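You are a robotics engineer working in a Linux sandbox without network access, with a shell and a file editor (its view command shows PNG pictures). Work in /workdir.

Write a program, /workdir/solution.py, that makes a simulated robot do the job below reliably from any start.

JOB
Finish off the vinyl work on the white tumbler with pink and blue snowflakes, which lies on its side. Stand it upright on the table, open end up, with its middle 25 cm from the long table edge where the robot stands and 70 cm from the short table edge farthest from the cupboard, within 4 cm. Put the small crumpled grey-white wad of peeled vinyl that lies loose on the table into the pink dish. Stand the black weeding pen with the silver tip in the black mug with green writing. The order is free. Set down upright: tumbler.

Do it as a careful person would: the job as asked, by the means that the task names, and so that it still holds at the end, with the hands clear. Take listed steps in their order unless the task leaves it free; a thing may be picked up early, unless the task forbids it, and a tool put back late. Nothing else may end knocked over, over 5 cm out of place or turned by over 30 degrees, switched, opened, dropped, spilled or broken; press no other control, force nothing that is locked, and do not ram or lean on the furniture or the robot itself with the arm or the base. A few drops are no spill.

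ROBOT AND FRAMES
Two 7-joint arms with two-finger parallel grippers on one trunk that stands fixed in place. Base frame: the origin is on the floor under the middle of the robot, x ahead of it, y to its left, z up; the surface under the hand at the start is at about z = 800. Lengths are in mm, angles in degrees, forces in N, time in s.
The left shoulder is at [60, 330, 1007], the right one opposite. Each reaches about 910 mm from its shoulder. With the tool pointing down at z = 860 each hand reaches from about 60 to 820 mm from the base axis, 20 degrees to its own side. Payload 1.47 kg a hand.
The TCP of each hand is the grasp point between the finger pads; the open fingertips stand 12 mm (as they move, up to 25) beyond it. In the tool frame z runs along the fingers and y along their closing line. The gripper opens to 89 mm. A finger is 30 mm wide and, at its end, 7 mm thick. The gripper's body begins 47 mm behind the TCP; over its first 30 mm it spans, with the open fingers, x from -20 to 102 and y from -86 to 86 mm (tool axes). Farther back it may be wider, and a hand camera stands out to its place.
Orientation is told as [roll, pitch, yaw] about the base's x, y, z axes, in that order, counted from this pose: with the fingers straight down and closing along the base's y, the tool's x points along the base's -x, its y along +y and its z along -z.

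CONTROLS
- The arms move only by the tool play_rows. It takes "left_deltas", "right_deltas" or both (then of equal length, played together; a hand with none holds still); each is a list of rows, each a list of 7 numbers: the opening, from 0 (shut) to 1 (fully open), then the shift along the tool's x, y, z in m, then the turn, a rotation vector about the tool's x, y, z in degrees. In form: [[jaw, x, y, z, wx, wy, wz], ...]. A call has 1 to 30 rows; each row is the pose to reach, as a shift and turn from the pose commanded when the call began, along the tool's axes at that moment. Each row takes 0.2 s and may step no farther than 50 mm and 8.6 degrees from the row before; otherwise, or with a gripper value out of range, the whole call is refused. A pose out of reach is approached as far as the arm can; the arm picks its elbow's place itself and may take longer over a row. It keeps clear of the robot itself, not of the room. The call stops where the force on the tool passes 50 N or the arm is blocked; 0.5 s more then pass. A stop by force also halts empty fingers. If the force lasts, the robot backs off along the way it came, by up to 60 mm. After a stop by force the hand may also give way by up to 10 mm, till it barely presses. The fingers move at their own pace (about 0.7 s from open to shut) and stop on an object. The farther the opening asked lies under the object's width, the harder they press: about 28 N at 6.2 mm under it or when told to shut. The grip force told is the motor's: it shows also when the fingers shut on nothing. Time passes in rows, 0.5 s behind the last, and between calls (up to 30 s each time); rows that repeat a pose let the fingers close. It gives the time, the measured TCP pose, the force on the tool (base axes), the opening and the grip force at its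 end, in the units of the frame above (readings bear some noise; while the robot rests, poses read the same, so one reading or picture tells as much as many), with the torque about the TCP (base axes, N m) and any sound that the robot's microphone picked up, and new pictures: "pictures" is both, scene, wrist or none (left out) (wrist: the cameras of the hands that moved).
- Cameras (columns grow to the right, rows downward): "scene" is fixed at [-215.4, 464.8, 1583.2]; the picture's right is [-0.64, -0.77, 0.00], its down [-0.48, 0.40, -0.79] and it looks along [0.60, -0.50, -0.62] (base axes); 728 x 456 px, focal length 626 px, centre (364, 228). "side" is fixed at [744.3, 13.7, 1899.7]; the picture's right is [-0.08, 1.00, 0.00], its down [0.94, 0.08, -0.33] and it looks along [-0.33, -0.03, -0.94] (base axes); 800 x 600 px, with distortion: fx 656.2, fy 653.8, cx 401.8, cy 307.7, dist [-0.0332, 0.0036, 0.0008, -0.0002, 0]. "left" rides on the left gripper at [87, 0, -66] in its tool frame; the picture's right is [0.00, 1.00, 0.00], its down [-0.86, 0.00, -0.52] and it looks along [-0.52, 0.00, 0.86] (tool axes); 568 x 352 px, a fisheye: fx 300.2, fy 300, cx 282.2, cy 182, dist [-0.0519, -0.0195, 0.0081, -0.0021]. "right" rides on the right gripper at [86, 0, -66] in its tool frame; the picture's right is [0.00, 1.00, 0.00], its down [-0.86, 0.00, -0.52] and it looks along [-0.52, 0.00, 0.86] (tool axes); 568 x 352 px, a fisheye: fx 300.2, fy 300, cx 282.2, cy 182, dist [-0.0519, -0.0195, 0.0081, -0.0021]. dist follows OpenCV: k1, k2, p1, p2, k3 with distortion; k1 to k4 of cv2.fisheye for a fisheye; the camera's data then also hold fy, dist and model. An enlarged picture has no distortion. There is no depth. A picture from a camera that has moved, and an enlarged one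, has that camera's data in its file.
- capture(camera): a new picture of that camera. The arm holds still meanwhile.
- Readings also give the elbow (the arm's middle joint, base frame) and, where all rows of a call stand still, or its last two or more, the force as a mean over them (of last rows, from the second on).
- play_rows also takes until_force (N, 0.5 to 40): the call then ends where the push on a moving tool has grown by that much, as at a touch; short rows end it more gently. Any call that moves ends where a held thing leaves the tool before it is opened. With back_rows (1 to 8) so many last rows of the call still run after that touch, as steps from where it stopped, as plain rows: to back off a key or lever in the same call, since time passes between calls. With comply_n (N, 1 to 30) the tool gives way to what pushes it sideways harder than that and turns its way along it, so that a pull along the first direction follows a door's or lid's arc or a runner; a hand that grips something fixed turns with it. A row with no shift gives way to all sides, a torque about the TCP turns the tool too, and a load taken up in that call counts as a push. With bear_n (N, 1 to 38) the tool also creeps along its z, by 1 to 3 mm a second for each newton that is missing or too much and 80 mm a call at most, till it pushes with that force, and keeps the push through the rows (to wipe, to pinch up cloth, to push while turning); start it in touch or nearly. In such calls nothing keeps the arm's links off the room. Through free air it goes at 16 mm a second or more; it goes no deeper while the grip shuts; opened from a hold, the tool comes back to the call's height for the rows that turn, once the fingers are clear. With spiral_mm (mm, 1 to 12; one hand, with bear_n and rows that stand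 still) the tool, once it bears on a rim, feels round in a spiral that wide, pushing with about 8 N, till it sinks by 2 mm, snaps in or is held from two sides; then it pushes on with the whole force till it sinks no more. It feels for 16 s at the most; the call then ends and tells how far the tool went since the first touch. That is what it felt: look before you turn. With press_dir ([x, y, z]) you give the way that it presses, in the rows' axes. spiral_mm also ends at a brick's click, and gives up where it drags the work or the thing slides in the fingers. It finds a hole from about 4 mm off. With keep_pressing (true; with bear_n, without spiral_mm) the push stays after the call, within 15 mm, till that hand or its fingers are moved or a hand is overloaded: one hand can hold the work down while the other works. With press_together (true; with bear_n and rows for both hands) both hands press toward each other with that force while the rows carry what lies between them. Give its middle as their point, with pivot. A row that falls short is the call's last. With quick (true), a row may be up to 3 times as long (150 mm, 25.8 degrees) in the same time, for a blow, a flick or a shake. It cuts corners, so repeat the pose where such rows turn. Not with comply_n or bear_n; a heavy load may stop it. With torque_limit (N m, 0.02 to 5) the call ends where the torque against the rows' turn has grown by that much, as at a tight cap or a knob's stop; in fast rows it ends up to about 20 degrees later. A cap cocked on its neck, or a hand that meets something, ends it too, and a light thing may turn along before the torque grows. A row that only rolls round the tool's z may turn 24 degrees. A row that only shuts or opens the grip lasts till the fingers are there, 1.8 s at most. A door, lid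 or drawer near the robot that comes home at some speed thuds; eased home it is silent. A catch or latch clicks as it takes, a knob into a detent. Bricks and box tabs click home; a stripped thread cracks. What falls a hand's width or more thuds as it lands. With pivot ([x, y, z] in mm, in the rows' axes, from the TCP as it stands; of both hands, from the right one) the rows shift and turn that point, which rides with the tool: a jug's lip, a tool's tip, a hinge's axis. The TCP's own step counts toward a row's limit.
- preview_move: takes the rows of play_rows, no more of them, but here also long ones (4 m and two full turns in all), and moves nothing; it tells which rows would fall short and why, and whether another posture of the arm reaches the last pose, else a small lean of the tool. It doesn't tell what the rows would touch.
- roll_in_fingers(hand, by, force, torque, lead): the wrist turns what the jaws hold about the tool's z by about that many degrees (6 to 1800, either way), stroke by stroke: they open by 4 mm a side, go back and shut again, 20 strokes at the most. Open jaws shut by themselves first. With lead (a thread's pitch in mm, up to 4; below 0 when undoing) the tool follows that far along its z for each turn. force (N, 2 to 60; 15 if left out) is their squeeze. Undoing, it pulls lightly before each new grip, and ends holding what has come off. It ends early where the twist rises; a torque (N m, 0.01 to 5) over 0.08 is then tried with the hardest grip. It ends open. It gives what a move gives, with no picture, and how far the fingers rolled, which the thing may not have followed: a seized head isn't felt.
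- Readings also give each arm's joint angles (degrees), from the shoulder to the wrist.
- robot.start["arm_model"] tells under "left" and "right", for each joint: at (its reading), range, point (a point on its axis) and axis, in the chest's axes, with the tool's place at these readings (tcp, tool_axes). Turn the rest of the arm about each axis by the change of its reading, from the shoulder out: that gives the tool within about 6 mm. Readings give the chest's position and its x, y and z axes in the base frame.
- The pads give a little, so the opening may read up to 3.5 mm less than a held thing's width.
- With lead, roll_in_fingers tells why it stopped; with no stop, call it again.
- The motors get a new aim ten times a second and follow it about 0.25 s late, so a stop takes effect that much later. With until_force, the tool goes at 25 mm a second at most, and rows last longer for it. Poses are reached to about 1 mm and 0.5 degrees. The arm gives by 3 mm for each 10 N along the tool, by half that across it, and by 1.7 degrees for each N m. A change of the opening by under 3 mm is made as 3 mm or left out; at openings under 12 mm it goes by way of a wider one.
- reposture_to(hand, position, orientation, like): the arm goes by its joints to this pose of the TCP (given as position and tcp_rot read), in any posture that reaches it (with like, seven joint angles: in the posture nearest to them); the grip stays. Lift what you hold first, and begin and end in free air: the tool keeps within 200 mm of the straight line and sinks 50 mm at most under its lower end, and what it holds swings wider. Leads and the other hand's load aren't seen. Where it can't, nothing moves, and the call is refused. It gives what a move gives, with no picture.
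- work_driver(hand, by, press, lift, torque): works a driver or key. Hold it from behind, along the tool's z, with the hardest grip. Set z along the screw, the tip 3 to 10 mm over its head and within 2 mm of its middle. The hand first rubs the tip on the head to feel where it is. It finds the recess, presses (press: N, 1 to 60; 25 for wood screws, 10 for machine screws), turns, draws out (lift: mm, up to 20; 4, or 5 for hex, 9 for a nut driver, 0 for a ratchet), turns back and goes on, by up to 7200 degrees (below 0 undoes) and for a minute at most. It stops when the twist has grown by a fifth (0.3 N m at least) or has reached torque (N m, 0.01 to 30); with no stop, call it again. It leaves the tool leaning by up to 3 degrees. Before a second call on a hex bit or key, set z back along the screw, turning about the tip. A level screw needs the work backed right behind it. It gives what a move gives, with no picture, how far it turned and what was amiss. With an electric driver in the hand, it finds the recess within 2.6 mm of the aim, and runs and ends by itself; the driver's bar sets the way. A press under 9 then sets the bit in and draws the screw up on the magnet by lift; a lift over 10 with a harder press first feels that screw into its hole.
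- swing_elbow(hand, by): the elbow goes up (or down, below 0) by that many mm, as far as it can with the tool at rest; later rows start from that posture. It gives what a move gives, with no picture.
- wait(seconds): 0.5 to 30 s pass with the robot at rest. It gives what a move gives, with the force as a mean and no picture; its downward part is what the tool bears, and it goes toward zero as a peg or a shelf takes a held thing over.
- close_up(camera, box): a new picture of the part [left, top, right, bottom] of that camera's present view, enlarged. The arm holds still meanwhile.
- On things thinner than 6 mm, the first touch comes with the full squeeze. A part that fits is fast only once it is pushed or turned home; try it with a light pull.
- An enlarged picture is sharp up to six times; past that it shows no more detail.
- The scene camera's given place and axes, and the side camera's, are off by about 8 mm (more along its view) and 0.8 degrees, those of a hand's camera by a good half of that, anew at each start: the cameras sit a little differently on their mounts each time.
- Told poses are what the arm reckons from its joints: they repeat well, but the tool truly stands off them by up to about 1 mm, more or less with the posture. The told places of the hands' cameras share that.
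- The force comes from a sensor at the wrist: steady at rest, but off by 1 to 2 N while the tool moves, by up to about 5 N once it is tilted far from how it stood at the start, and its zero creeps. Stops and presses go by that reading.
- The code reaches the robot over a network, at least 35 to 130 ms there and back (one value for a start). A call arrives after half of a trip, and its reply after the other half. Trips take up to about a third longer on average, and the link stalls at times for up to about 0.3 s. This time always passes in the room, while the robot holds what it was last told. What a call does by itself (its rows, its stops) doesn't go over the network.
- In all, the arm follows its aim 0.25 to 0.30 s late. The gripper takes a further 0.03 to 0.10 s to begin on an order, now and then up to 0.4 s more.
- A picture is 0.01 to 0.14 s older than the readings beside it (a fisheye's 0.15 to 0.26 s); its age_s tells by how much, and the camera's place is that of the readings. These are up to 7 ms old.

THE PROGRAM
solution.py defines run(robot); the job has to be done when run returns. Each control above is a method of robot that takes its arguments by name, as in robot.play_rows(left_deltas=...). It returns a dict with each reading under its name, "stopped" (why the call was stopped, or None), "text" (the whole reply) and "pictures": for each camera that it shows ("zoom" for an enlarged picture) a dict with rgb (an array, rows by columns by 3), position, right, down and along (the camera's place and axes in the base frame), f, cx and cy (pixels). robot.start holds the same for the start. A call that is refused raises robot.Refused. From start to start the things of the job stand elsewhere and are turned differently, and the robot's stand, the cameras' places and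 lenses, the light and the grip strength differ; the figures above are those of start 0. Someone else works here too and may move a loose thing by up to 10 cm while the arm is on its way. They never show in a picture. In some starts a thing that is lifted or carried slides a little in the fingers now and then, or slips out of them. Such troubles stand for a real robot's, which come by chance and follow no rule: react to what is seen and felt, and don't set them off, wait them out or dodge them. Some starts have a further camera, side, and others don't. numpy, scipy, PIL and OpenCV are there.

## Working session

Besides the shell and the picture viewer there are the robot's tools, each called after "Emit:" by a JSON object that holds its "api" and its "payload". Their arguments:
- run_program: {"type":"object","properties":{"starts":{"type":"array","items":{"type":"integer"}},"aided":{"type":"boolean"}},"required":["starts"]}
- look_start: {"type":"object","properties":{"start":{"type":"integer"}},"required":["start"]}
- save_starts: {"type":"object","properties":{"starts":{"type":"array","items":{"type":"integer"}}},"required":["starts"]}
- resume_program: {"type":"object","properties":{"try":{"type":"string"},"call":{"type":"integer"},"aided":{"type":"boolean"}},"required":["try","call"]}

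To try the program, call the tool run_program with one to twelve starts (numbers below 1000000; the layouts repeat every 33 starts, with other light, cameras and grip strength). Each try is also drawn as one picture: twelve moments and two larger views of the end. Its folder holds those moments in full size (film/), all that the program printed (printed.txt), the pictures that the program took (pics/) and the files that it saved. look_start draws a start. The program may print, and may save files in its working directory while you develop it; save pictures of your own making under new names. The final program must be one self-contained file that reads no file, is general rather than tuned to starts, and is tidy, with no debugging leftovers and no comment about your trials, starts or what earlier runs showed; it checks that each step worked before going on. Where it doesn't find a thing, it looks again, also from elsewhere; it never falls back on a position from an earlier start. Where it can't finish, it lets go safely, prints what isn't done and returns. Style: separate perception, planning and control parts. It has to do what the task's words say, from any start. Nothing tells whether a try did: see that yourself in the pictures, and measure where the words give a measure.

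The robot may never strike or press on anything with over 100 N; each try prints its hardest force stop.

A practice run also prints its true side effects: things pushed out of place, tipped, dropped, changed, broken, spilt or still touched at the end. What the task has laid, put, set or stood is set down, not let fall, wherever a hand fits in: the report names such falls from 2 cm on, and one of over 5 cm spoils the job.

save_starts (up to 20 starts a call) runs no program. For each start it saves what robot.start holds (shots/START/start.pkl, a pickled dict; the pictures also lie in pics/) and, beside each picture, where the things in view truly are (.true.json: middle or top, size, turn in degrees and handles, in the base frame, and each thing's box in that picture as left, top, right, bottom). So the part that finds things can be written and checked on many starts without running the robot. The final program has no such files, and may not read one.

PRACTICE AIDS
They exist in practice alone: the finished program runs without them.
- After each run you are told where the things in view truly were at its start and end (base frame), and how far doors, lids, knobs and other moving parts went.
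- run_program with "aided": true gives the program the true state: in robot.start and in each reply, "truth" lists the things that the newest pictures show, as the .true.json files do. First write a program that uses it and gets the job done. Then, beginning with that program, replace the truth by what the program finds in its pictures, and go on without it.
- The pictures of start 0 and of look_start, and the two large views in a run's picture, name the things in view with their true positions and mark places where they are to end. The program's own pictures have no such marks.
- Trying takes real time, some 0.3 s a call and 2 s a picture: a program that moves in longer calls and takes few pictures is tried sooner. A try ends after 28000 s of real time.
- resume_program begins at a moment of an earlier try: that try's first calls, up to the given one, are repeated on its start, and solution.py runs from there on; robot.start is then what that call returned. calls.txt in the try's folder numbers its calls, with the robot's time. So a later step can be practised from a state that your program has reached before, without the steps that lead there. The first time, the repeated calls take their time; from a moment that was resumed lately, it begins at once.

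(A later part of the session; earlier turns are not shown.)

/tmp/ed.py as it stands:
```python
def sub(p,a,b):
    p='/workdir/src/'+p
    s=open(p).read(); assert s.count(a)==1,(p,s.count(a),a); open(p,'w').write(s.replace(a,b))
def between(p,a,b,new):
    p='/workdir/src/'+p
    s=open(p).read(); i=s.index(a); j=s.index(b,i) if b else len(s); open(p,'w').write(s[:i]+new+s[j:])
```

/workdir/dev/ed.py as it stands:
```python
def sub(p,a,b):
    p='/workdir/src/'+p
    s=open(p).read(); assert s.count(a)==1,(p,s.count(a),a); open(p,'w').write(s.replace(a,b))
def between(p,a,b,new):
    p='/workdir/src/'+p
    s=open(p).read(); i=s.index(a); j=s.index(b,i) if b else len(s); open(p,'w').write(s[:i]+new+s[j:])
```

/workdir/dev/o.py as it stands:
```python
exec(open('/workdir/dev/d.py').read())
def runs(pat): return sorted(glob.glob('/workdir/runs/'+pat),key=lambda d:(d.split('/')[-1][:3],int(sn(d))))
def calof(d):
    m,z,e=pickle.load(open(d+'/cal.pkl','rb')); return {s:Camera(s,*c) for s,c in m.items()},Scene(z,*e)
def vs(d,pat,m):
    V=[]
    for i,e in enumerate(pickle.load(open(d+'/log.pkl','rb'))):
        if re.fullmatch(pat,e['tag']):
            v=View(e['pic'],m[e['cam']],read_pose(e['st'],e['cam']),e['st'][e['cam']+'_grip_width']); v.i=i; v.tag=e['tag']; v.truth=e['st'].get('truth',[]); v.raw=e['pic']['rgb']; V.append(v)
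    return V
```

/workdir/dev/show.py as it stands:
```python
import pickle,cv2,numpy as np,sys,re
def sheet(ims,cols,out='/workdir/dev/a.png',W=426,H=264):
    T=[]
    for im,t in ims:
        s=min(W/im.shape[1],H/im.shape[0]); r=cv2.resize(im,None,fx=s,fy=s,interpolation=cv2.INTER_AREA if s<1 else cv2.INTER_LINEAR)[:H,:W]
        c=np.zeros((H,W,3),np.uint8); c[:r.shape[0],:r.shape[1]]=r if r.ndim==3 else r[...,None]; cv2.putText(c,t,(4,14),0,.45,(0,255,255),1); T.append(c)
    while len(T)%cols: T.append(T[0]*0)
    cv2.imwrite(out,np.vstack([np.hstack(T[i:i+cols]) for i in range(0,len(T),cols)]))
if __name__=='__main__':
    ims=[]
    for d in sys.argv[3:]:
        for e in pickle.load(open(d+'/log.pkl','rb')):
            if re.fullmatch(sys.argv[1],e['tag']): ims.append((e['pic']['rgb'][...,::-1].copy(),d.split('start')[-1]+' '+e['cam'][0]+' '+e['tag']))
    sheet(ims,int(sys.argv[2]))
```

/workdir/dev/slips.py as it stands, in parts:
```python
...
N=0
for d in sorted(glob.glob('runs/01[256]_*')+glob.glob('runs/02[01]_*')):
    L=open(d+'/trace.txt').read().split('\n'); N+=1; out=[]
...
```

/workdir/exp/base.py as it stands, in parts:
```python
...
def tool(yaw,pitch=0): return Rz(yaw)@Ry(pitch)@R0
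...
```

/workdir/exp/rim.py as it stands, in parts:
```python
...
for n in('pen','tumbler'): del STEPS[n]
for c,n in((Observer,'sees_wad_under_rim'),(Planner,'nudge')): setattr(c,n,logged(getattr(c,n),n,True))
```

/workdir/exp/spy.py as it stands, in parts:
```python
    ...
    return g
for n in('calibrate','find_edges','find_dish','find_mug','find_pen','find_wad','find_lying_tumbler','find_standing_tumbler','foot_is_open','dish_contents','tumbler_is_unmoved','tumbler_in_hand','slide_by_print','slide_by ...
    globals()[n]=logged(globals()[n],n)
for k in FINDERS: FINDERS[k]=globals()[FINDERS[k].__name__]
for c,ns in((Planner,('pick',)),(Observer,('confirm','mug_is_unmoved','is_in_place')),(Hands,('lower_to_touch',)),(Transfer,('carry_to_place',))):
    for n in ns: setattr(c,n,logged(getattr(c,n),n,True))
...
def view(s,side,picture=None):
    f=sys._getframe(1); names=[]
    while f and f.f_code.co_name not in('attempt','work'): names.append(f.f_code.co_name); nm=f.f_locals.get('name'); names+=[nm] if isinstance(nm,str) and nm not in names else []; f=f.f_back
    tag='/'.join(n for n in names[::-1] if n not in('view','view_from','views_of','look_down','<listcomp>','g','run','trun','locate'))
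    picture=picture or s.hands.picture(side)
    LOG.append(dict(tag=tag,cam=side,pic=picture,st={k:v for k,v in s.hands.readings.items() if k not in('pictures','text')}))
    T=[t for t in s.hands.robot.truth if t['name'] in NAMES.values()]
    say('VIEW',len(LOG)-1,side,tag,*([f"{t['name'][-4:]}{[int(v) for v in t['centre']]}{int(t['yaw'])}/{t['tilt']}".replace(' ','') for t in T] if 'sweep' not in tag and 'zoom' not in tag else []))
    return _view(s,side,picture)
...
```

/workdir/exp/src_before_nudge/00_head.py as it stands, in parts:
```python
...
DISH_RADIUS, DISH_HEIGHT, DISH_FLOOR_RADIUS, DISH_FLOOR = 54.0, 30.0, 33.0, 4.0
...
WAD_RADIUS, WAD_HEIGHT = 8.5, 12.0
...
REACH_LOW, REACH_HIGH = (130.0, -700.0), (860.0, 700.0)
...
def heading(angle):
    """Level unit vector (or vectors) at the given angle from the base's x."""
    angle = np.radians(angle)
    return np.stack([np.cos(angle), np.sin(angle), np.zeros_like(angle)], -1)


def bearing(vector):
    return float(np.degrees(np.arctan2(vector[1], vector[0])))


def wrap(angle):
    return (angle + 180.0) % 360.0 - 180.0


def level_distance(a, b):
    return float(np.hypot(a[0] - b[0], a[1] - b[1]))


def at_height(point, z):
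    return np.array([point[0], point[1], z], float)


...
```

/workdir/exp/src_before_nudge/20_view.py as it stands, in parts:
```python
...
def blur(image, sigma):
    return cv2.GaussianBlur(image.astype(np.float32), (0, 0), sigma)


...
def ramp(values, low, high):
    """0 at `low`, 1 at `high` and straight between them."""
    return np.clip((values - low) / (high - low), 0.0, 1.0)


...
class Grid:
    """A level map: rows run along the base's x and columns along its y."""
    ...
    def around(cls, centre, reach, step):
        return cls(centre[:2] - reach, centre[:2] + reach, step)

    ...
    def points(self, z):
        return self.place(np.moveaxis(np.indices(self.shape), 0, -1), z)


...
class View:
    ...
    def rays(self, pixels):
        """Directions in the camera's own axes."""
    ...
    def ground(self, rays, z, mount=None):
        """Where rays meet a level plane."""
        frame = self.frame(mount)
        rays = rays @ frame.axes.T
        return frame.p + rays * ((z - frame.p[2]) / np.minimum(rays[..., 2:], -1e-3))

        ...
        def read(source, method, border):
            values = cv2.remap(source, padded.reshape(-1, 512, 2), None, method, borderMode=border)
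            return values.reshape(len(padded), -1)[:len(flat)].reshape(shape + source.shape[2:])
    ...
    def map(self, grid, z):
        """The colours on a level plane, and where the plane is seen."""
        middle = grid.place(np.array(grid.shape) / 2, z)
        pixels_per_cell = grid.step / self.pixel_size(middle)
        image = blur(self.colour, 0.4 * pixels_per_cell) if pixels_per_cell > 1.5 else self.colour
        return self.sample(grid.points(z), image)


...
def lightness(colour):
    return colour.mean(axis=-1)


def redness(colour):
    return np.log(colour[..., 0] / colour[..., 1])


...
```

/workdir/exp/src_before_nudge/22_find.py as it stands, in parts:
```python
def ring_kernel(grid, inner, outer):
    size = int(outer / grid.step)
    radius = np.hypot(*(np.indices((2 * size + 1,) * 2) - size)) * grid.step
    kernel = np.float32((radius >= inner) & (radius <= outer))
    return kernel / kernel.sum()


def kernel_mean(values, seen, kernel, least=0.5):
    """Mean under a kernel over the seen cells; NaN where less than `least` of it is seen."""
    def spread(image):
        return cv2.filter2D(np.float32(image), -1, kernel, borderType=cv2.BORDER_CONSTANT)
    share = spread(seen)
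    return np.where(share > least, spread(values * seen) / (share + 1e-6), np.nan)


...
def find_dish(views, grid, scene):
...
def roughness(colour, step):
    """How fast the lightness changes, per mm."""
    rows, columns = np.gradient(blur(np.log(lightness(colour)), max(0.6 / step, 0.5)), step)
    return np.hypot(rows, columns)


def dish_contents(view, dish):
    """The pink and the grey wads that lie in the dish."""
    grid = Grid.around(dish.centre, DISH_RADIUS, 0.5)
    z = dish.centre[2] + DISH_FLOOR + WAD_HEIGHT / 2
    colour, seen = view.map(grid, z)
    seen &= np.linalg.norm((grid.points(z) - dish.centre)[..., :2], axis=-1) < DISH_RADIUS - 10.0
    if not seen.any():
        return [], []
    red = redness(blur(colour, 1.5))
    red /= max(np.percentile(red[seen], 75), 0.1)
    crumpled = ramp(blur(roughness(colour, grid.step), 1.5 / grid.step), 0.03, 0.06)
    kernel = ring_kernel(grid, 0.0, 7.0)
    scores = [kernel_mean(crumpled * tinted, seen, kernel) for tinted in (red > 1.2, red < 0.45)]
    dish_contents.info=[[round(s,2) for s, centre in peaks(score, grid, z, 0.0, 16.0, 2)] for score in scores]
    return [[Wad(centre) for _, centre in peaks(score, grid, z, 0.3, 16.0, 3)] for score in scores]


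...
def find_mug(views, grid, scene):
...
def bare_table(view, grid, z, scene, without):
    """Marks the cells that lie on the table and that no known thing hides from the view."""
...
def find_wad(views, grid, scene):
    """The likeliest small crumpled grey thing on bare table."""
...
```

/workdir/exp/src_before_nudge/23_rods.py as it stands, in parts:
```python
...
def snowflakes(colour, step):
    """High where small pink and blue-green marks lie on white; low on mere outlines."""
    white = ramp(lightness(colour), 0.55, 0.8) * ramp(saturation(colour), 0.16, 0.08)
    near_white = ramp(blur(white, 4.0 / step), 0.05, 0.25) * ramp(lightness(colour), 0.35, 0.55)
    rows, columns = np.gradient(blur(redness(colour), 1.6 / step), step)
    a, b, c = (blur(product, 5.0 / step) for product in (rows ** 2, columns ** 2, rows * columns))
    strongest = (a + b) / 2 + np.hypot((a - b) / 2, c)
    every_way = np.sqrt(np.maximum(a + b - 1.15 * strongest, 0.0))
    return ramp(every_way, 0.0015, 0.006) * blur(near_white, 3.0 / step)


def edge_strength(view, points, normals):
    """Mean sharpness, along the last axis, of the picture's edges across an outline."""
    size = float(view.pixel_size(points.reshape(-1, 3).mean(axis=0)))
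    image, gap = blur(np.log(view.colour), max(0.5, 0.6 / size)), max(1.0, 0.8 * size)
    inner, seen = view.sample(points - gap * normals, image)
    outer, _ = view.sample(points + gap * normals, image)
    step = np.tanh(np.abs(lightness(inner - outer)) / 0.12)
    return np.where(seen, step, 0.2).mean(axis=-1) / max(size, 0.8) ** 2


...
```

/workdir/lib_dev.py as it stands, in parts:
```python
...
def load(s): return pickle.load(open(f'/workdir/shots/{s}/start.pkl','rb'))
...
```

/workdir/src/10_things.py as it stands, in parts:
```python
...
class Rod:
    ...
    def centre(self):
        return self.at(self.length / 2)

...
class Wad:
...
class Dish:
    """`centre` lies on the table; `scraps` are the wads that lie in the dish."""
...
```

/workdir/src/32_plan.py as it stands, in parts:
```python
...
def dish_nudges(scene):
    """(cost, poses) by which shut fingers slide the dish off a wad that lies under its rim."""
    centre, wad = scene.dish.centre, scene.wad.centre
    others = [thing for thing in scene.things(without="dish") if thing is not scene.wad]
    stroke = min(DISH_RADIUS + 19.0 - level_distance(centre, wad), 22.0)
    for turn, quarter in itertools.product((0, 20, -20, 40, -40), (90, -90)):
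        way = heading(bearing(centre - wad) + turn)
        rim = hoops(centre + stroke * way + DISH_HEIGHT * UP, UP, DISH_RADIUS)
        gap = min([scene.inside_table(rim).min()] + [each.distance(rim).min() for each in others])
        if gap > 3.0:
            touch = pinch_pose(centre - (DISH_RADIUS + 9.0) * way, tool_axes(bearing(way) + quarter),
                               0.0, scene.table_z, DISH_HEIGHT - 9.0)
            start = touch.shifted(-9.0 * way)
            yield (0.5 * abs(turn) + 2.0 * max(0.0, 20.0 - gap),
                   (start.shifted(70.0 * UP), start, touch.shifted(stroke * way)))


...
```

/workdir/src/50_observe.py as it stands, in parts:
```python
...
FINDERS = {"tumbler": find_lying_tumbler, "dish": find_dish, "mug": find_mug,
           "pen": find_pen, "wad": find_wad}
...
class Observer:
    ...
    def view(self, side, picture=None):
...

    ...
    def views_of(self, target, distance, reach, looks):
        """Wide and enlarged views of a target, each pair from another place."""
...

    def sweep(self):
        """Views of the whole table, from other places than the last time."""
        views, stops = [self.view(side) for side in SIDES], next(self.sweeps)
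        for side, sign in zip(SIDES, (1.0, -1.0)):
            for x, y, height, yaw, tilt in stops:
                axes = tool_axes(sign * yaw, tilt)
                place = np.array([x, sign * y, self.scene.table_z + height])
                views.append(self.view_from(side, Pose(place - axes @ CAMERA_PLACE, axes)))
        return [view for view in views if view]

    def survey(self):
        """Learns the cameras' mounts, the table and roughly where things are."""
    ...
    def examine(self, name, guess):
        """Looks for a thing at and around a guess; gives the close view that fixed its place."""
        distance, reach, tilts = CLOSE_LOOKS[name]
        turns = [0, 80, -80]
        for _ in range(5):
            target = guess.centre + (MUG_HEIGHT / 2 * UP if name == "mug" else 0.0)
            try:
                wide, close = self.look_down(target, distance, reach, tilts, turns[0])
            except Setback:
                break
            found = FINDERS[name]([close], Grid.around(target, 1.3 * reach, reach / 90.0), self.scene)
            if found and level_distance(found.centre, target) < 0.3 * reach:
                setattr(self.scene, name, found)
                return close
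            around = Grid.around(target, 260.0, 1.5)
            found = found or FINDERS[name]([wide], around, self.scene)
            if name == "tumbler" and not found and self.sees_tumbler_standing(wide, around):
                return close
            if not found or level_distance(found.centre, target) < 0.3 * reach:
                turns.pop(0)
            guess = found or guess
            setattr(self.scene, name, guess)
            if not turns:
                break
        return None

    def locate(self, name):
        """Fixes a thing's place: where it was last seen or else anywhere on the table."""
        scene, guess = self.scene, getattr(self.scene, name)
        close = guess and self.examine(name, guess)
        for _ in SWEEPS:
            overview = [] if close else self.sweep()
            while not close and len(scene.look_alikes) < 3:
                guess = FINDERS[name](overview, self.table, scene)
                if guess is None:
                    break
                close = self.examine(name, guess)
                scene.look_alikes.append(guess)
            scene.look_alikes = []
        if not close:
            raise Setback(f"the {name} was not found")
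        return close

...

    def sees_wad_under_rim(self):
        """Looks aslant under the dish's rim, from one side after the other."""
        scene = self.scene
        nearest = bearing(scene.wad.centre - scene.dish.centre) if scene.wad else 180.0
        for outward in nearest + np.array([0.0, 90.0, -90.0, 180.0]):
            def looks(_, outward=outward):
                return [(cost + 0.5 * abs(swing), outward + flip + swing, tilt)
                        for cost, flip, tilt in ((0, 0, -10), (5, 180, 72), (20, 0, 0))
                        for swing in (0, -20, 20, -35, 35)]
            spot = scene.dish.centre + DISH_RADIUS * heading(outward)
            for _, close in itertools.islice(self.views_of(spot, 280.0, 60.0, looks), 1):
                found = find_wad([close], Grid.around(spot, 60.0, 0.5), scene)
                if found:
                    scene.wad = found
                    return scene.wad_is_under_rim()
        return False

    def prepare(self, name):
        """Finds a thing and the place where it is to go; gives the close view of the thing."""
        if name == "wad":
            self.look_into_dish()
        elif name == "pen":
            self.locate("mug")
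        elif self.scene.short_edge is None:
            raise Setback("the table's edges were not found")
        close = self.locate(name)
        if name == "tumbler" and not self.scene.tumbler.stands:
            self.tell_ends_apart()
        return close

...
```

View /workdir/dev/a.png

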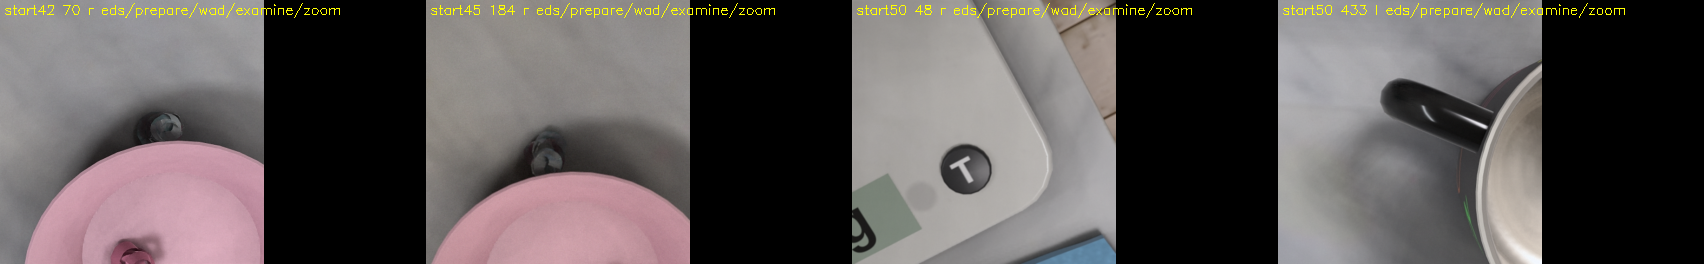

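```bash
cd /workdir && cat > dev/wf.py <<'E'
exec(open('/workdir/dev/o.py').read())
np.set_printoptions(precision=2,suppress=True,linewidth=200)
rows=[]; ims=[]; seenk=set()
for d in runs('01[256]_*')+runs('02[018]_*'):
    m,sc=calof(d); V=vs(d,r'.*(wad/examine(/zoom)?|take)',m); last=None
    T={}
    for v in V:
        if v.truth: last=v.truth
        if not last: continue
        dish=[t for t in last if t['name']=='scrap dish']
        if dish: sc.dish=Dish(at_height(dish[0]['centre'],sc.table_z))
        W=[np.array(t['centre']) for t in last if t['name']=='vinyl wad']
        if v.tag.endswith('examine'): continue
        c=v.ground(v.rays([v.width/2,v.height/2]),sc.table_z+5)
        if v.tag.endswith('take'):
            c=v.tool.p
            if not any(level_distance(w,c)<14 and w[2]<809 for w in W): continue
        g=Grid.around(c,61. if 'zoom' in v.tag else 32.,.52)
        f=find_wad([v],g,sc)
        if not f: continue
        dist=min([level_distance(w,f.centre) for w in W]+[999])
        col,seen=v.map(g,sc.table_z+5); r=np.linalg.norm((g.points(0)-f.centre)[...,:2],axis=-1); L=lightness(col)
        core=L[(r<7.5)&seen]; ring=np.percentile(L[(r>13)&(r<22)&seen],70)
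        rd=level_distance(f.centre,sc.dish.centre) if sc.dish else 999
        ft=[find_wad.info[0],*np.percentile(core,[10,50,90])/ring,ring,dist,rd]
        rows.append((dist<8,'zoom' in v.tag,ft))
        k=(d,round(f.centre[0]/30),round(f.centre[1]/30))
        if dist>=8 and k not in seenk: seenk.add(k); print('FALSE',d[-11:],v.i,f.centre[:2].round(),np.array(ft))
for z in (True,False):
    A=np.array([f for t,zz,f in rows if t and zz==z and f[-1]>70]); print(len(A)); print(np.percentile(A,[0,5,50,95,100],axis=0))
E
python3 dev/wf.py
```

```text
FALSE 020_start38 17 [307. -40.] [  0.13   0.22   0.31   0.71   0.97  43.79 268.55]
FALSE 021_start39 23 [ 670. -698.] [  0.11   0.27   0.32   1.03   1.08 983.41 736.69]
FALSE 021_start39 25 [ 661. -652.] [  0.13   0.24   0.33   0.8    0.98 938.31 690.81]
FALSE 021_start47 36 [319. -40.] [  0.07   0.32   0.68   0.92   1.01 143.22 157.53]
FALSE 028_start42 32 [ 572. -121.] [ 0.05  0.28  0.57  0.95  1.08  8.71 59.84]
FALSE 028_start42 68 [ 549. -149.] [ 0.05  0.21  0.51  0.68  1.12 33.66 51.61]
FALSE 028_start42 236 [ 713. -699.] [  0.1    0.32   0.5    1.11   1.25 586.32 535.18]
FALSE 028_start42 238 [ 716. -650.] [  0.13   0.16   0.24   0.79   0.94 539.55 488.34]
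FALSE 028_start45 50 [203. -36.] [  0.05   0.45   0.73   0.91   0.97 298.5  339.83]
FALSE 028_start50 48 [ 666. -650.] [  0.12   0.29   0.46   1.01   1.08 774.14 727.28]
FALSE 028_start50 55 [ 663. -599.] [  0.13   0.16   0.37   0.76   1.02 726.08 678.87]
FALSE 028_start50 397 [ 505. -154.] [  0.05   0.15   0.23   0.3    0.93 213.32 207.25]
FALSE 028_start50 493 [ 455. -180.] [  0.06   0.34   0.63   0.83   1.05 225.65 216.32]
66
[[  0.07   0.33   0.52   0.87   0.97   0.12  78.71]
 [  0.08   0.35   0.54   0.91   0.99   0.45  92.75]
 [  0.11   0.39   0.65   1.08   1.01   1.55 219.49]
 [  0.13   0.43   0.79   1.18   1.05   2.98 315.5 ]
 [  0.14   0.44   0.82   1.21   1.1    4.04 318.09]]
60
[[  0.07   0.3    0.48   0.86   0.88   0.33  77.65]
 [  0.08   0.33   0.51   0.9    0.93   0.6   99.16]
 [  0.1    0.42   0.64   1.02   1.02   1.79 221.26]
 [  0.12   0.5    0.79   1.11   1.11   3.59 315.8 ]
 [  0.12   0.53   0.83   1.12   1.14   4.38 318.49]]
```

```bash
cd /workdir && awk '/SETBACK/{f++} f==1' runs/021_start39/trace.txt | grep -v "^  #\|^     IN\|find_dish\|dish_contents\|dish/examine\|sweep\|zoom" | sed 's/bler\[[^ ]* //; s/pen\[.*//' | head -22 | cut -c1-120; grep -h -o '"name": "kitchen scale[^}]*' -r shots/*/pics/*.true.json 2>/dev/null | cut -c1-120 | sort | uniq -c | sort -rn | head -3; python3 - <<'E'
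import pickle
for e in pickle.load(open('runs/028_start50/log.pkl','rb'))[47:49]:
    print([(t['name'],t['centre'],t.get('foot_top_z')) for t in e['st']['truth'] if 'scale' in t['name']])
E
grep -h "^find_wad" runs/0{12,15,16,20,21}_*/trace.txt | grep "s$" | grep -o "(0[^)]*)" | paste -s
```

```text
SETBACK Setback('the fingers did not close on the wad')
===== wad
VIEW 43 left prepare/wad/examine wad[337,197,806]64/0 dish[446,4,815]-14/0 
find_wad -> [335.4 195.5 806.4] (0.108 0.004) 
VIEW 45 left prepare/wad/examine wad[337,197,806]64/0 dish[446,4,815]-14/0 
find_wad -> [338.6 197.  806.4] (0.108 0.005) 
pick wad -> (right Grasp P[338.6 197.  827.2] x-0 z0 t0 o38)  2.1s
VIEW 47 right take wad[337,197,806]64/0 dish[446,4,815]-14/0 
find_wad -> [339.1 196.  806.4] (0.101) 
confirm wad -> [ 0.5 -1.   0. ]  
lower_to_touch right P[339.1 196.  827.2] x-0 z0 t0 -> -3.19  5.7s
carry_to_place -> Put P[433.    3.1 832.7] x-0 z0 t0 o27.0  5.1s
VIEW 48 right put_wad wad[432,3,851]47/0 dish[446,4,815]-14/0 
lower_to_touch right P[433.    3.1 832.7] x-0 z0 t0 -> None  8.2s
is_in_place wad -> True  5.9s
===== pen
VIEW 51 right pen/prepare/mug/examine wad[432,3,810]55/0 dish[446,4,815]-14/0 
find_mug -> Mug[ 245.5 -378.5  800.4] h92.0 ((0.6 0.68)) 
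VIEW 53 right prepare/pen/examine wad[432,3,810]55/0 dish[446,4,815]-14/0 
find_pen -> Rod[251.  -40.  806.4] b-1 z0.00 (0.865 0.778 1.03 1.4) 
pick pen -> (right Grasp P[292.  -40.7 828.3] x-1 z179 t6 o36)  2.0s
VIEW 55 right take wad[432,3,810]55/0 dish[446,4,815]-14/0 
[('kitchen scale tare button', [669.0, -650.0, 819.0], None), ('kitchen scale', [755.0, -595.0, 809.0], [800.0, 818.0])]
[('kitchen scale tare button', [669.0, -650.0, 819.0], None), ('kitchen scale', [755.0, -595.0, 809.0], [800.0, 818.0])]
(0.088 0.071)	(0.073 0.031)	(0.079 0.054)	(0.075 0.071)	(0.076 0.029)	(0.045 0.035)	(0.06 0.027)	(0.082 0.026)	(0.066 0.06)	(0.062 0.057)	(0.077 0.048)	(0.072 0.054)	(0.07 0.063)	(0.075 0.057)	(0.077 0.046)	(0.071 0.029)	(0.083 0.058)	(0.063 0.037)	(0.079 0.075)	(0.044 0.033)	(0.061 0.032)	(0.079 0.035)	(0.085 0.032)	(0.069 0.035)	(0.081 0.041)	(0.068 0.037)	(0.085 0.069)	(0.076 0.041)	(0.076 0.022)	(0.075 0.029)	(0.08 0.045)	(0.086 0.026)	(0.077 0.061)	(0.053 0.031)	(0.08 0.06)	(0.08 0.037)	(0.087 0.066)	(0.07 0.035)	(0.066 0.049)	(0.085 0.06)
```

```bash
cd /workdir && awk '/SETBACK/{exit} {print}' runs/021_start39/trace.txt | grep -v "^  #\|^     IN\|find_dish\|dish_contents\|dish/examine\|sweep\|zoom" | sed 's/bler\[[^ ]* //; s/pen\[.*//' | tail -n +6 | head -24 | cut -c1-100; cat > dev/wf2.py <<'E'
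exec(open('/workdir/dev/o.py').read())
from collections import Counter
out=[]
_peaks=peaks
def peaks(score,grid,z,least,apart,count):
    global LAST
    LAST=_peaks(score,grid,z,.025,apart,4); return _peaks(score,grid,z,least,apart,count)
for d in runs('016_*')+runs('02[01]_*'):
    m,sc=calof(d); V=vs(d,r'survey.*',m)[:14]; T={}
    for v in V:
        for t in v.truth: T[(t['name'],round(t['centre'][0]/20))]=t
    g=Grid(REACH_LOW,REACH_HIGH,2.)
    for n,f in FINDERS.items(): setattr(sc,n,f(V,g,sc))
    def who(p):
        t=min(T.values(),key=lambda t:level_distance(t['centre'],p)); return t['name'][-11:].replace(' ','_')+f"+{level_distance(t['centre'],p):.0f}"
    print(d[-2:],*[f'{s*1000:.0f}:{who(p)}' for s,p in LAST])
E
python3 dev/wf2.py
```

```text
find_pen -> Rod[250.  -40.  806.4] b0 z0.00 (0.918 0.856 0.906 1.29) 20.0s
find_wad -> [ 224.  -326.   806.4] (0.085 0.069) 6.5s
===== wad
VIEW 16 left prepare/wad/examine wad[287,208,806]67/0 dish[446,4,815]-14/0 
find_wad -> None (0.015 0.013) 
find_wad -> [ 466.5 -574.   806.4] (0.037 0.018) 
VIEW 18 right prepare/wad/examine wad[287,208,806]67/0 dish[446,4,815]-14/0 
find_wad -> None (0.001 0.001) 
find_wad -> [ 644.5 -579.   806.4] (0.026 0.014) 
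VIEW 20 right prepare/wad/examine wad[287,208,806]67/0 dish[446,4,815]-14/0 
find_wad -> None (0.033 0.014) 
find_wad -> [ 665.  -713.   806.4] (0.146 0.019) 
VIEW 22 right prepare/wad/examine wad[287,208,806]67/0 dish[446,4,815]-14/0 
find_wad -> [ 669.7 -697.9  806.4] (0.11 0.001) 
VIEW 24 right prepare/wad/examine wad[287,208,806]67/0 dish[446,4,815]-14/0 
find_wad -> [ 661.3 -652.4  806.4] (0.127 0.099) 
find_wad -> [290.  208.  806.4] (0.076 0.041) 1.4s
VIEW 38 left prepare/wad/examine wad[287,208,806]67/0 dish[446,4,815]-14/0 
find_wad -> [288.4 209.  806.4] (0.117 0.005) 
pick wad -> (right Grasp P[288.4 209.  827.2] x-0 z0 t0 o38)  38.5s
VIEW 40 right take wad[287,208,806]67/0 dish[446,4,815]-14/0 
find_wad -> [288.9 208.  806.4] (0.1 0.003) 
confirm wad -> [ 0.5 -1.   0. ]  
lower_to_touch right P[288.9 208.  827.2] x-0 z0 t0 -> -2.99  7.7sTraceback (most recent call last):
  File "/workdir/dev/wf2.py", line 11, in <module>
    for t in v.truth: T[(t['name'],round(t['centre'][0]/20))]=t
                                         ~^^^^^^^^^^
KeyError: 'centre'
```

```bash
cd /workdir && sed -i "s/for t in v.truth: T\[/for t in (t for t in v.truth if 'centre' in t): T[/" dev/wf2.py && timeout 570 python3 dev/wf2.py
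```

```text
Traceback (most recent call last):
  File "/workdir/dev/wf2.py", line 13, in <module>
    for n,f in FINDERS.items(): setattr(sc,n,f(V,g,sc))
               ^^^^^^^
NameError: name 'FINDERS' is not defined
```

```bash
cd /workdir && cat dev/d.py | head -12; nproc; cat > dev/wf2.py <<'E'
exec(open('/workdir/dev/o.py').read())
from multiprocessing import Pool
cv2.setNumThreads(1)
_peaks=peaks
def peaks(score,grid,z,least,apart,count):
    global LAST
    LAST=_peaks(score,grid,z,.025,apart,4); return _peaks(score,grid,z,least,apart,count)
def one(d):
    m,sc=calof(d); V=vs(d,r'survey.*',m)[:14]; T={}
    for v in V:
        for t in (t for t in v.truth if 'centre' in t): T[(t['name'],round(t['centre'][0]/20))]=t
    g=Grid(REACH_LOW,REACH_HIGH,2.); c=f'/tmp/sc_{d[-11:]}.pkl'
    if os.path.exists(c): sc.tumbler,sc.dish,sc.mug,sc.pen=pickle.load(open(c,'rb'))
    else:
        for n,f in dict(tumbler=find_lying_tumbler,dish=find_dish,mug=find_mug,pen=find_pen).items(): setattr(sc,n,f(V,g,sc))
        pickle.dump((sc.tumbler,sc.dish,sc.mug,sc.pen),open(c,'wb'))
    find_wad(V,g,sc)
    def who(p):
        t=min(T.values(),key=lambda t:level_distance(t['centre'],p)); return t['name'][-6:].replace(' ','_')+f"+{level_distance(t['centre'],p):.0f}"
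    return ' '.join([d[-2:]+('' if sc.mug and sc.mug.handle is not None else '*'),*[f'{s*1000:.0f}:{who(p)}' for s,p in LAST[:3]]])
import os
with Pool(4) as p: print('\n'.join(p.map(one,runs('016_*')+runs('02[01]_*'))))
E
timeout 570 python3 dev/wf2.py
```

```text
import sys,glob,pickle,time,re,os
sys.path.insert(0,'/workdir/dev'); sys.path.insert(0,'/workdir')
from show import sheet
_src=''.join(open(f).read() for f in sorted(glob.glob('/workdir/src/[0-4]*.py')))
open('/tmp/allsrc.py','w').write(_src)
exec(compile(_src,'/tmp/allsrc.py','exec'))
np.set_printoptions(precision=2,suppress=True,linewidth=170)
RUNS=sorted(glob.glob('/workdir/runs/00[578]_*'),key=lambda d:int(d.split('start')[-1]))
def views(d,pat='start|s_.*',mounts=None):
    mounts=mounts or {s:Camera(s) for s in SIDES}; V=[]
    for e in pickle.load(open(d+'/log.pkl','rb')):
        if re.fullmatch(pat,e['tag']):
2
16 75:yl_wad+2 57:el_mug+41 30:p_dish+42
17 77:yl_wad+3 46:button+6 31:erhang+32
18 72:yl_wad+1 29:ng_pen+135 26:el_mug+71
19 83:yl_wad+1 58:_cloth+134 32:umbler+92
20 63:yl_wad+1 37:el_mug+43 31:ng_pen+291
21* 80:yl_wad+3 66:el_mug+50 39:umbler+92
22 44:yl_wad+2 26:umbler+90 26:umbler+97
18 63:yl_wad+4 32:erhang+42 26:ng_pen+135
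34 79:yl_wad+2 35:erhang+29 33:umbler+96
35 85:yl_wad+0 32:erhang+34 31:p_dish+47
36 67:yl_wad+2 39:erhang+28 35:button+7
37 81:yl_wad+1 34:umbler+90 26:ng_pen+57
38 68:yl_wad+2 35:erhang+28 30:ng_pen+59
39 85:el_mug+40 69:erhang+31 69:yl_wad+1
40 76:yl_wad+1 26:yl_wad+39
41 75:yl_wad+2 29:ng_pen+57 26:erhang+30
42 80:yl_wad+1 45:yl_wad+31 38:el_mug+42
43 86:yl_wad+2 34:yl_wad+32 26:umbler+102
44 77:erhang+32 61:yl_wad+2 27:umbler+92
45 62:erhang+30 58:yl_wad+4 25:el_mug+38
46 81:yl_wad+4 37:el_mug+42 33:umbler+92
47 86:yl_wad+1 66:erhang+31
48 96:yl_wad+34 69:yl_wad+1 31:erhang+31
49 64:yl_wad+1 49:el_mug+41
50 85:yl_wad+4 60:button+7 36:erhang+30
```

```bash
cd /workdir && python3 - <<'E'
exec(open('dev/ed.py').read())
s=open('src/22_find.py').read().rstrip('\n')
s+='''


def find_wad_under_rim(view, scene):
    """The wad in the shade beside the dish's foot."""
    z, centre = scene.table_z + WAD_HEIGHT / 2, scene.dish.centre
    grid = Grid.around(centre, DISH_RADIUS + 30.0, 0.5)
    colour, seen = view.map(grid, z)
    seen &= bare_table(view, grid, z, scene, "wad") & (redness(blur(colour + 0.1, 2.0)) < 0.15)
    crumpled = ramp(blur(roughness(colour + 0.1, grid.step), 1.0 / grid.step), 0.03, 0.07)
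    score = kernel_mean(crumpled, seen, ring_kernel(grid, 0.0, WAD_RADIUS - 1.0), 0.6)
    near = np.linalg.norm((grid.points(z) - centre)[..., :2], axis=-1) < DISH_RADIUS + 12.0
    found = peaks(score * near, grid, z, 0.5, 30.0, 1)
    find_wad_under_rim.info = peaks(score * near, grid, z, 0.0, 30.0, 1)
    return Wad(found[0][1]) if found else None


'''
open('src/22_find.py','w').write(s)
E
cat > dev/ur.py <<'E'
exec(open('/workdir/dev/o.py').read())
for d in runs('028_*'):
    m,sc=calof(d); V=vs(d,r'.*under_rim.*|survey.*',m); out=[]
    S=[v for v in V if v.tag.startswith('survey')][:14]; g=Grid(REACH_LOW,REACH_HIGH,2.)
    sc.dish=find_dish(S,g,sc); sc.mug=find_mug(S,g,sc)
    for v in V:
        if 'under_rim' not in v.tag: continue
        if 'zoom' not in v.tag:
            W=[np.array(t['centre']) for t in v.truth if t['name']=='vinyl wad' and t['centre'][2]<809]; w=W[0] if W else None; continue
        find_wad_under_rim(v,sc); i=find_wad_under_rim.info
        w={42:(576,-129),45:(484,-137),50:(384,71)}[int(d[-2:])]
        off=wrap(bearing(v.position-sc.dish.centre)-bearing(np.r_[w,0]-sc.dish.centre))
        out.append((round(off/10)*10,round(i[0][0],2) if i else 0,round(level_distance(i[0][1],w)) if i else -1))
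    print(d[-2:],' '.join(f'{a}:{b}/{c}' for a,b,c in sorted({o[0]:o for o in sorted(out)}.values())))
E
python3 dev/ur.py
```

```text
42 -180:0.96/95 -170:0.98/95 -90:0.85/97 -80:0.74/7 0:1.0/7 10:1.0/7 60:1.0/54 70:1.0/56 180:0.99/95
45 -130:0.9/99 -120:0.85/99 -90:0.89/5 -80:1.0/2 -70:0.98/5 -30:0.98/4 0:1.0/11 10:1.0/6 20:1.0/6 30:1.0/5 60:1.0/4 100:0.91/90 110:0.62/94 130:0.7/98 170:0.99/99 180:1.0/99
50 -160:0.37/94 -110:0.8/96 -100:0.84/13 -70:1.0/6 -20:1.0/6 -10:1.0/8 40:1.0/10 70:1.0/6 80:1.0/8 110:0.76/41 170:0.93/93 180:0.95/93
```

```bash
cd /workdir && cat > dev/ur2.py <<'E'
exec(open('/workdir/dev/o.py').read())
ims=[]
for d,idx in (('42',(74,80,76)),('45',(86,90)),('50',(427,423,421))):
    d='/workdir/runs/028_start'+d; m,sc=calof(d); V={v.i:v for v in vs(d,r'.*under_rim.*|survey.*',m)}
    g=Grid(REACH_LOW,REACH_HIGH,2.); sc.dish=find_dish([v for v in V.values() if v.tag.startswith('survey')][:14],g,sc)
    for i in idx:
        v=V[i]; z=sc.table_z+6; grid=Grid.around(sc.dish.centre,84.,.5); colour,seen=v.map(grid,z)
        seen &= bare_table(v,grid,z,sc,'wad') & (redness(blur(colour+.1,2.))<.15)
        r=blur(roughness(colour+.1,.5),2.)
        a=np.clip(colour[...,::-1]*200,0,255)*(.5+.5*seen[...,None]); b=np.clip(r*1500,0,255)[...,None]*seen[...,None]*np.ones(3)
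        ims.append(np.vstack([a,b]).astype(np.uint8))
cv2.imwrite('/workdir/dev/a.png',cv2.resize(np.hstack(ims),None,fx=.55,fy=.55,interpolation=cv2.INTER_AREA))
E
python3 dev/ur2.py
```

```text
(no output)
```

View /workdir/dev/a.png

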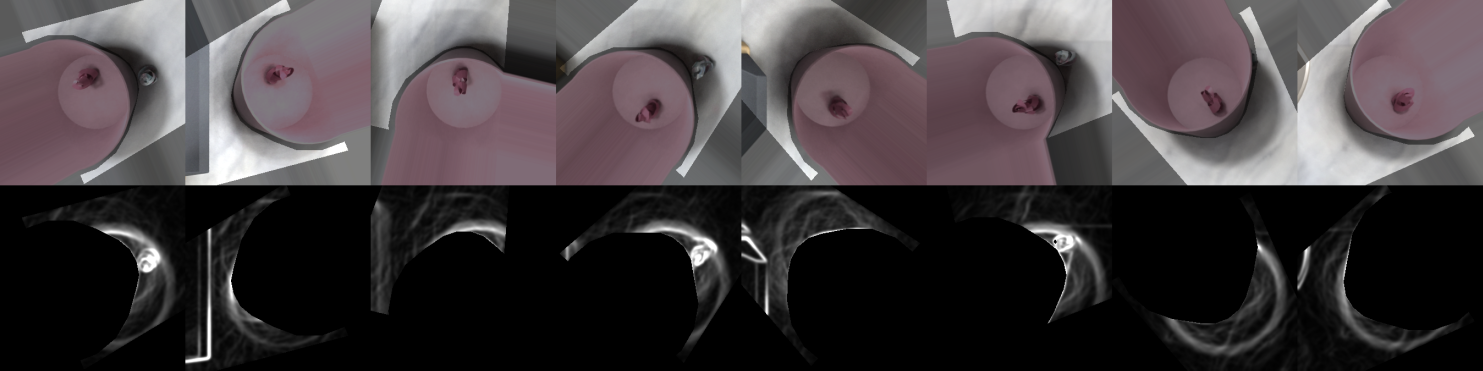

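```bash
cd /workdir && python3 - <<'E'
exec(open('dev/ed.py').read())
between('22_find.py','def find_wad_under_rim','','''def find_wad_under_rim(view, scene):
    """The wad in the shade beside the dish's foot."""
    z, centre = scene.table_z + WAD_HEIGHT / 2, scene.dish.centre
    grid = Grid.around(centre, DISH_RADIUS + 30.0, 0.5)
    colour, seen = view.map(grid, z)
    seen &= bare_table(view, grid, z, scene, "wad")
    crumpled = speckle(blur(np.log(lightness(colour) + 0.1), 1.2), grid.step, 2.0)
    score = kernel_mean(np.minimum(crumpled, 0.1), seen, ring_kernel(grid, 0.0, WAD_RADIUS), 0.6)
    score *= np.linalg.norm((grid.points(z) - centre)[..., :2], axis=-1) < DISH_RADIUS + 12.0
    found = peaks(score, grid, z, 0.04, 30.0, 1)
    find_wad_under_rim.info = peaks(score, grid, z, 0.0, 30.0, 1)
    return Wad(found[0][1]) if found else None


''')
sub('22_find.py','def dish_contents(view, dish):','''def speckle(image, step, width):
    """How fast an image changes in the direction in which it changes least, per mm."""
    rows, columns = np.gradient(image, step)
    a, b, c = (blur(product, width / step) for product in (rows ** 2, columns ** 2, rows * columns))
    strongest = (a + b) / 2 + np.hypot((a - b) / 2, c)
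    return np.sqrt(np.maximum(a + b - 1.15 * strongest, 0.0))


def dish_contents(view, dish):''')
between('23_rods.py','    rows, columns = np.gradient(blur(redness(colour), 1.6 / step), step)','def edge_strength','''    marks = speckle(blur(redness(colour), 1.6 / step), step, 5.0)
    return ramp(marks, 0.0015, 0.006) * blur(near_white, 3.0 / step)


''')
E
sed -i 's/round(i\[0\]\[0\],2)/round(i[0][0]*1000)/' dev/ur.py; python3 dev/ur.py
```

```text
42 -180:5/113 -170:5/92 -90:19/8 -80:27/7 0:60/3 10:65/4 60:9/16 70:4/72 180:5/113
45 -130:5/121 -120:5/120 -90:11/8 -80:42/5 -70:57/7 -30:44/13 0:66/12 10:68/13 20:53/12 30:50/12 60:65/11 100:8/12 110:8/113 130:8/107 170:4/118 180:5/119
50 -160:4/115 -110:3/87 -100:5/100 -70:57/4 -20:53/2 -10:53/4 40:64/4 70:69/0 80:63/7 110:8/54 170:6/72 180:4/116
```

```bash
cd /workdir && python3 - <<'E'
exec(open('dev/ed.py').read())
sub('22_find.py','found = peaks(score, grid, z, 0.04, 30.0, 1)\n    find_wad_under','found = peaks(score, grid, z, 0.03, 30.0, 1)\n    find_wad_under')
sub('32_plan.py','''    stroke = min(DISH_RADIUS + 19.0 - level_distance(centre, wad), 22.0)
''','''    stroke = 20.0
''')
between('50_observe.py','    def sees_wad_under_rim(self):','    def prepare(self, name):','''    def sees_wad_under_rim(self):
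        """Looks under the dish's rim from one side after the other."""
        scene = self.scene
        nearest = bearing(scene.wad.centre - scene.dish.centre) if scene.wad else 180.0
        for outward in nearest + np.array([0.0, 90.0, -90.0, 180.0]):
            spot = scene.dish.centre + DISH_RADIUS * heading(outward)
            close = next(self.slanted_views(spot, 60.0, outward, 40), None)
            found = close and find_wad_under_rim(close, scene)
            if found:
                scene.wad = found
                return True
        return False

''')
sub('50_observe.py','''    def sweep(self):''','''    def slanted_views(self, target, reach, toward, leeway):
        """Enlarged views of a target from cameras that stand off toward about this bearing."""
        def looks(outward):
            return [(0.1 * abs(swing) + 0.05 * abs(wrap(toward + flip + swing - outward)),
                     toward + flip + swing, tilt)
                    for flip, tilt in ((0, -10), (180, 72))
                    for swing in np.linspace(-leeway, leeway, 5)]
        return (close for _, close in self.views_of(target, 280.0, reach, looks))

    def sweep(self):''')
sub('50_observe.py','''            if found and level_distance(found.centre, target) < 0.3 * reach:
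                setattr(self.scene, name, found)
                return close
''','''            if found and level_distance(found.centre, target) < 0.3 * reach:
                setattr(self.scene, name, found)
                return close if name != "wad" or self.lies_on_table(found, close) else None
''')
sub('50_observe.py','''    def locate(self, name):''','''    def lies_on_table(self, wad, first):
        """Whether it shows at the same place from another side, as no raised look-alike does."""
        offset = wad.centre - first.position
        leeway = 180 if np.hypot(*offset[:2]) < 0.1 * abs(offset[2]) else 90
        for close in self.slanted_views(wad.centre, 47.0, bearing(offset), leeway):
            found = find_wad([close], Grid.around(wad.centre, 40.0, 0.5), self.scene)
            if found:
                return level_distance(found.centre, wad.centre) < 7.0
        return False

    def locate(self, name):''')
E
grep -h "^confirm wad" runs/0{12,15,16,20,21}_*/trace.txt | python3 -c "
import sys,re,numpy as np
print(sorted(round(float(np.hypot(*map(float,re.search(r'\[(.*)\]',l)[1].split()[:2]))),1) for l in sys.stdin)[-12:])"
```

```text
[2.9, 2.9, 3.2, 3.2, 3.2, 3.4, 3.4, 4.0, 4.5, 4.5, 5.0, 5.5]
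```

```bash
cd /workdir && sed -i "s/for c,n in((Observer,'sees_wad_under_rim'),(Planner,'nudge')): setattr(c,n,logged(getattr(c,n),n,True))//" exp/rim.py && sed -i "s/(Planner,('pick',)),(Observer,('confirm',/(Planner,('pick','nudge')),(Observer,('confirm','lies_on_table','sees_wad_under_rim',/; s/'find_wad','find_lying/'find_wad','find_wad_under_rim','find_lying/; s/'run','trun','locate'))/'run','trun','locate','succeeds','<genexpr>'))/" exp/spy.py && echo "Job.ROUNDS=1" >> exp/rim.py && cat src/*.py exp/spy.py exp/rim.py > solution.py; python3 -c "import ast;ast.parse(open('solution.py').read())"
```

```text
(no output)
```

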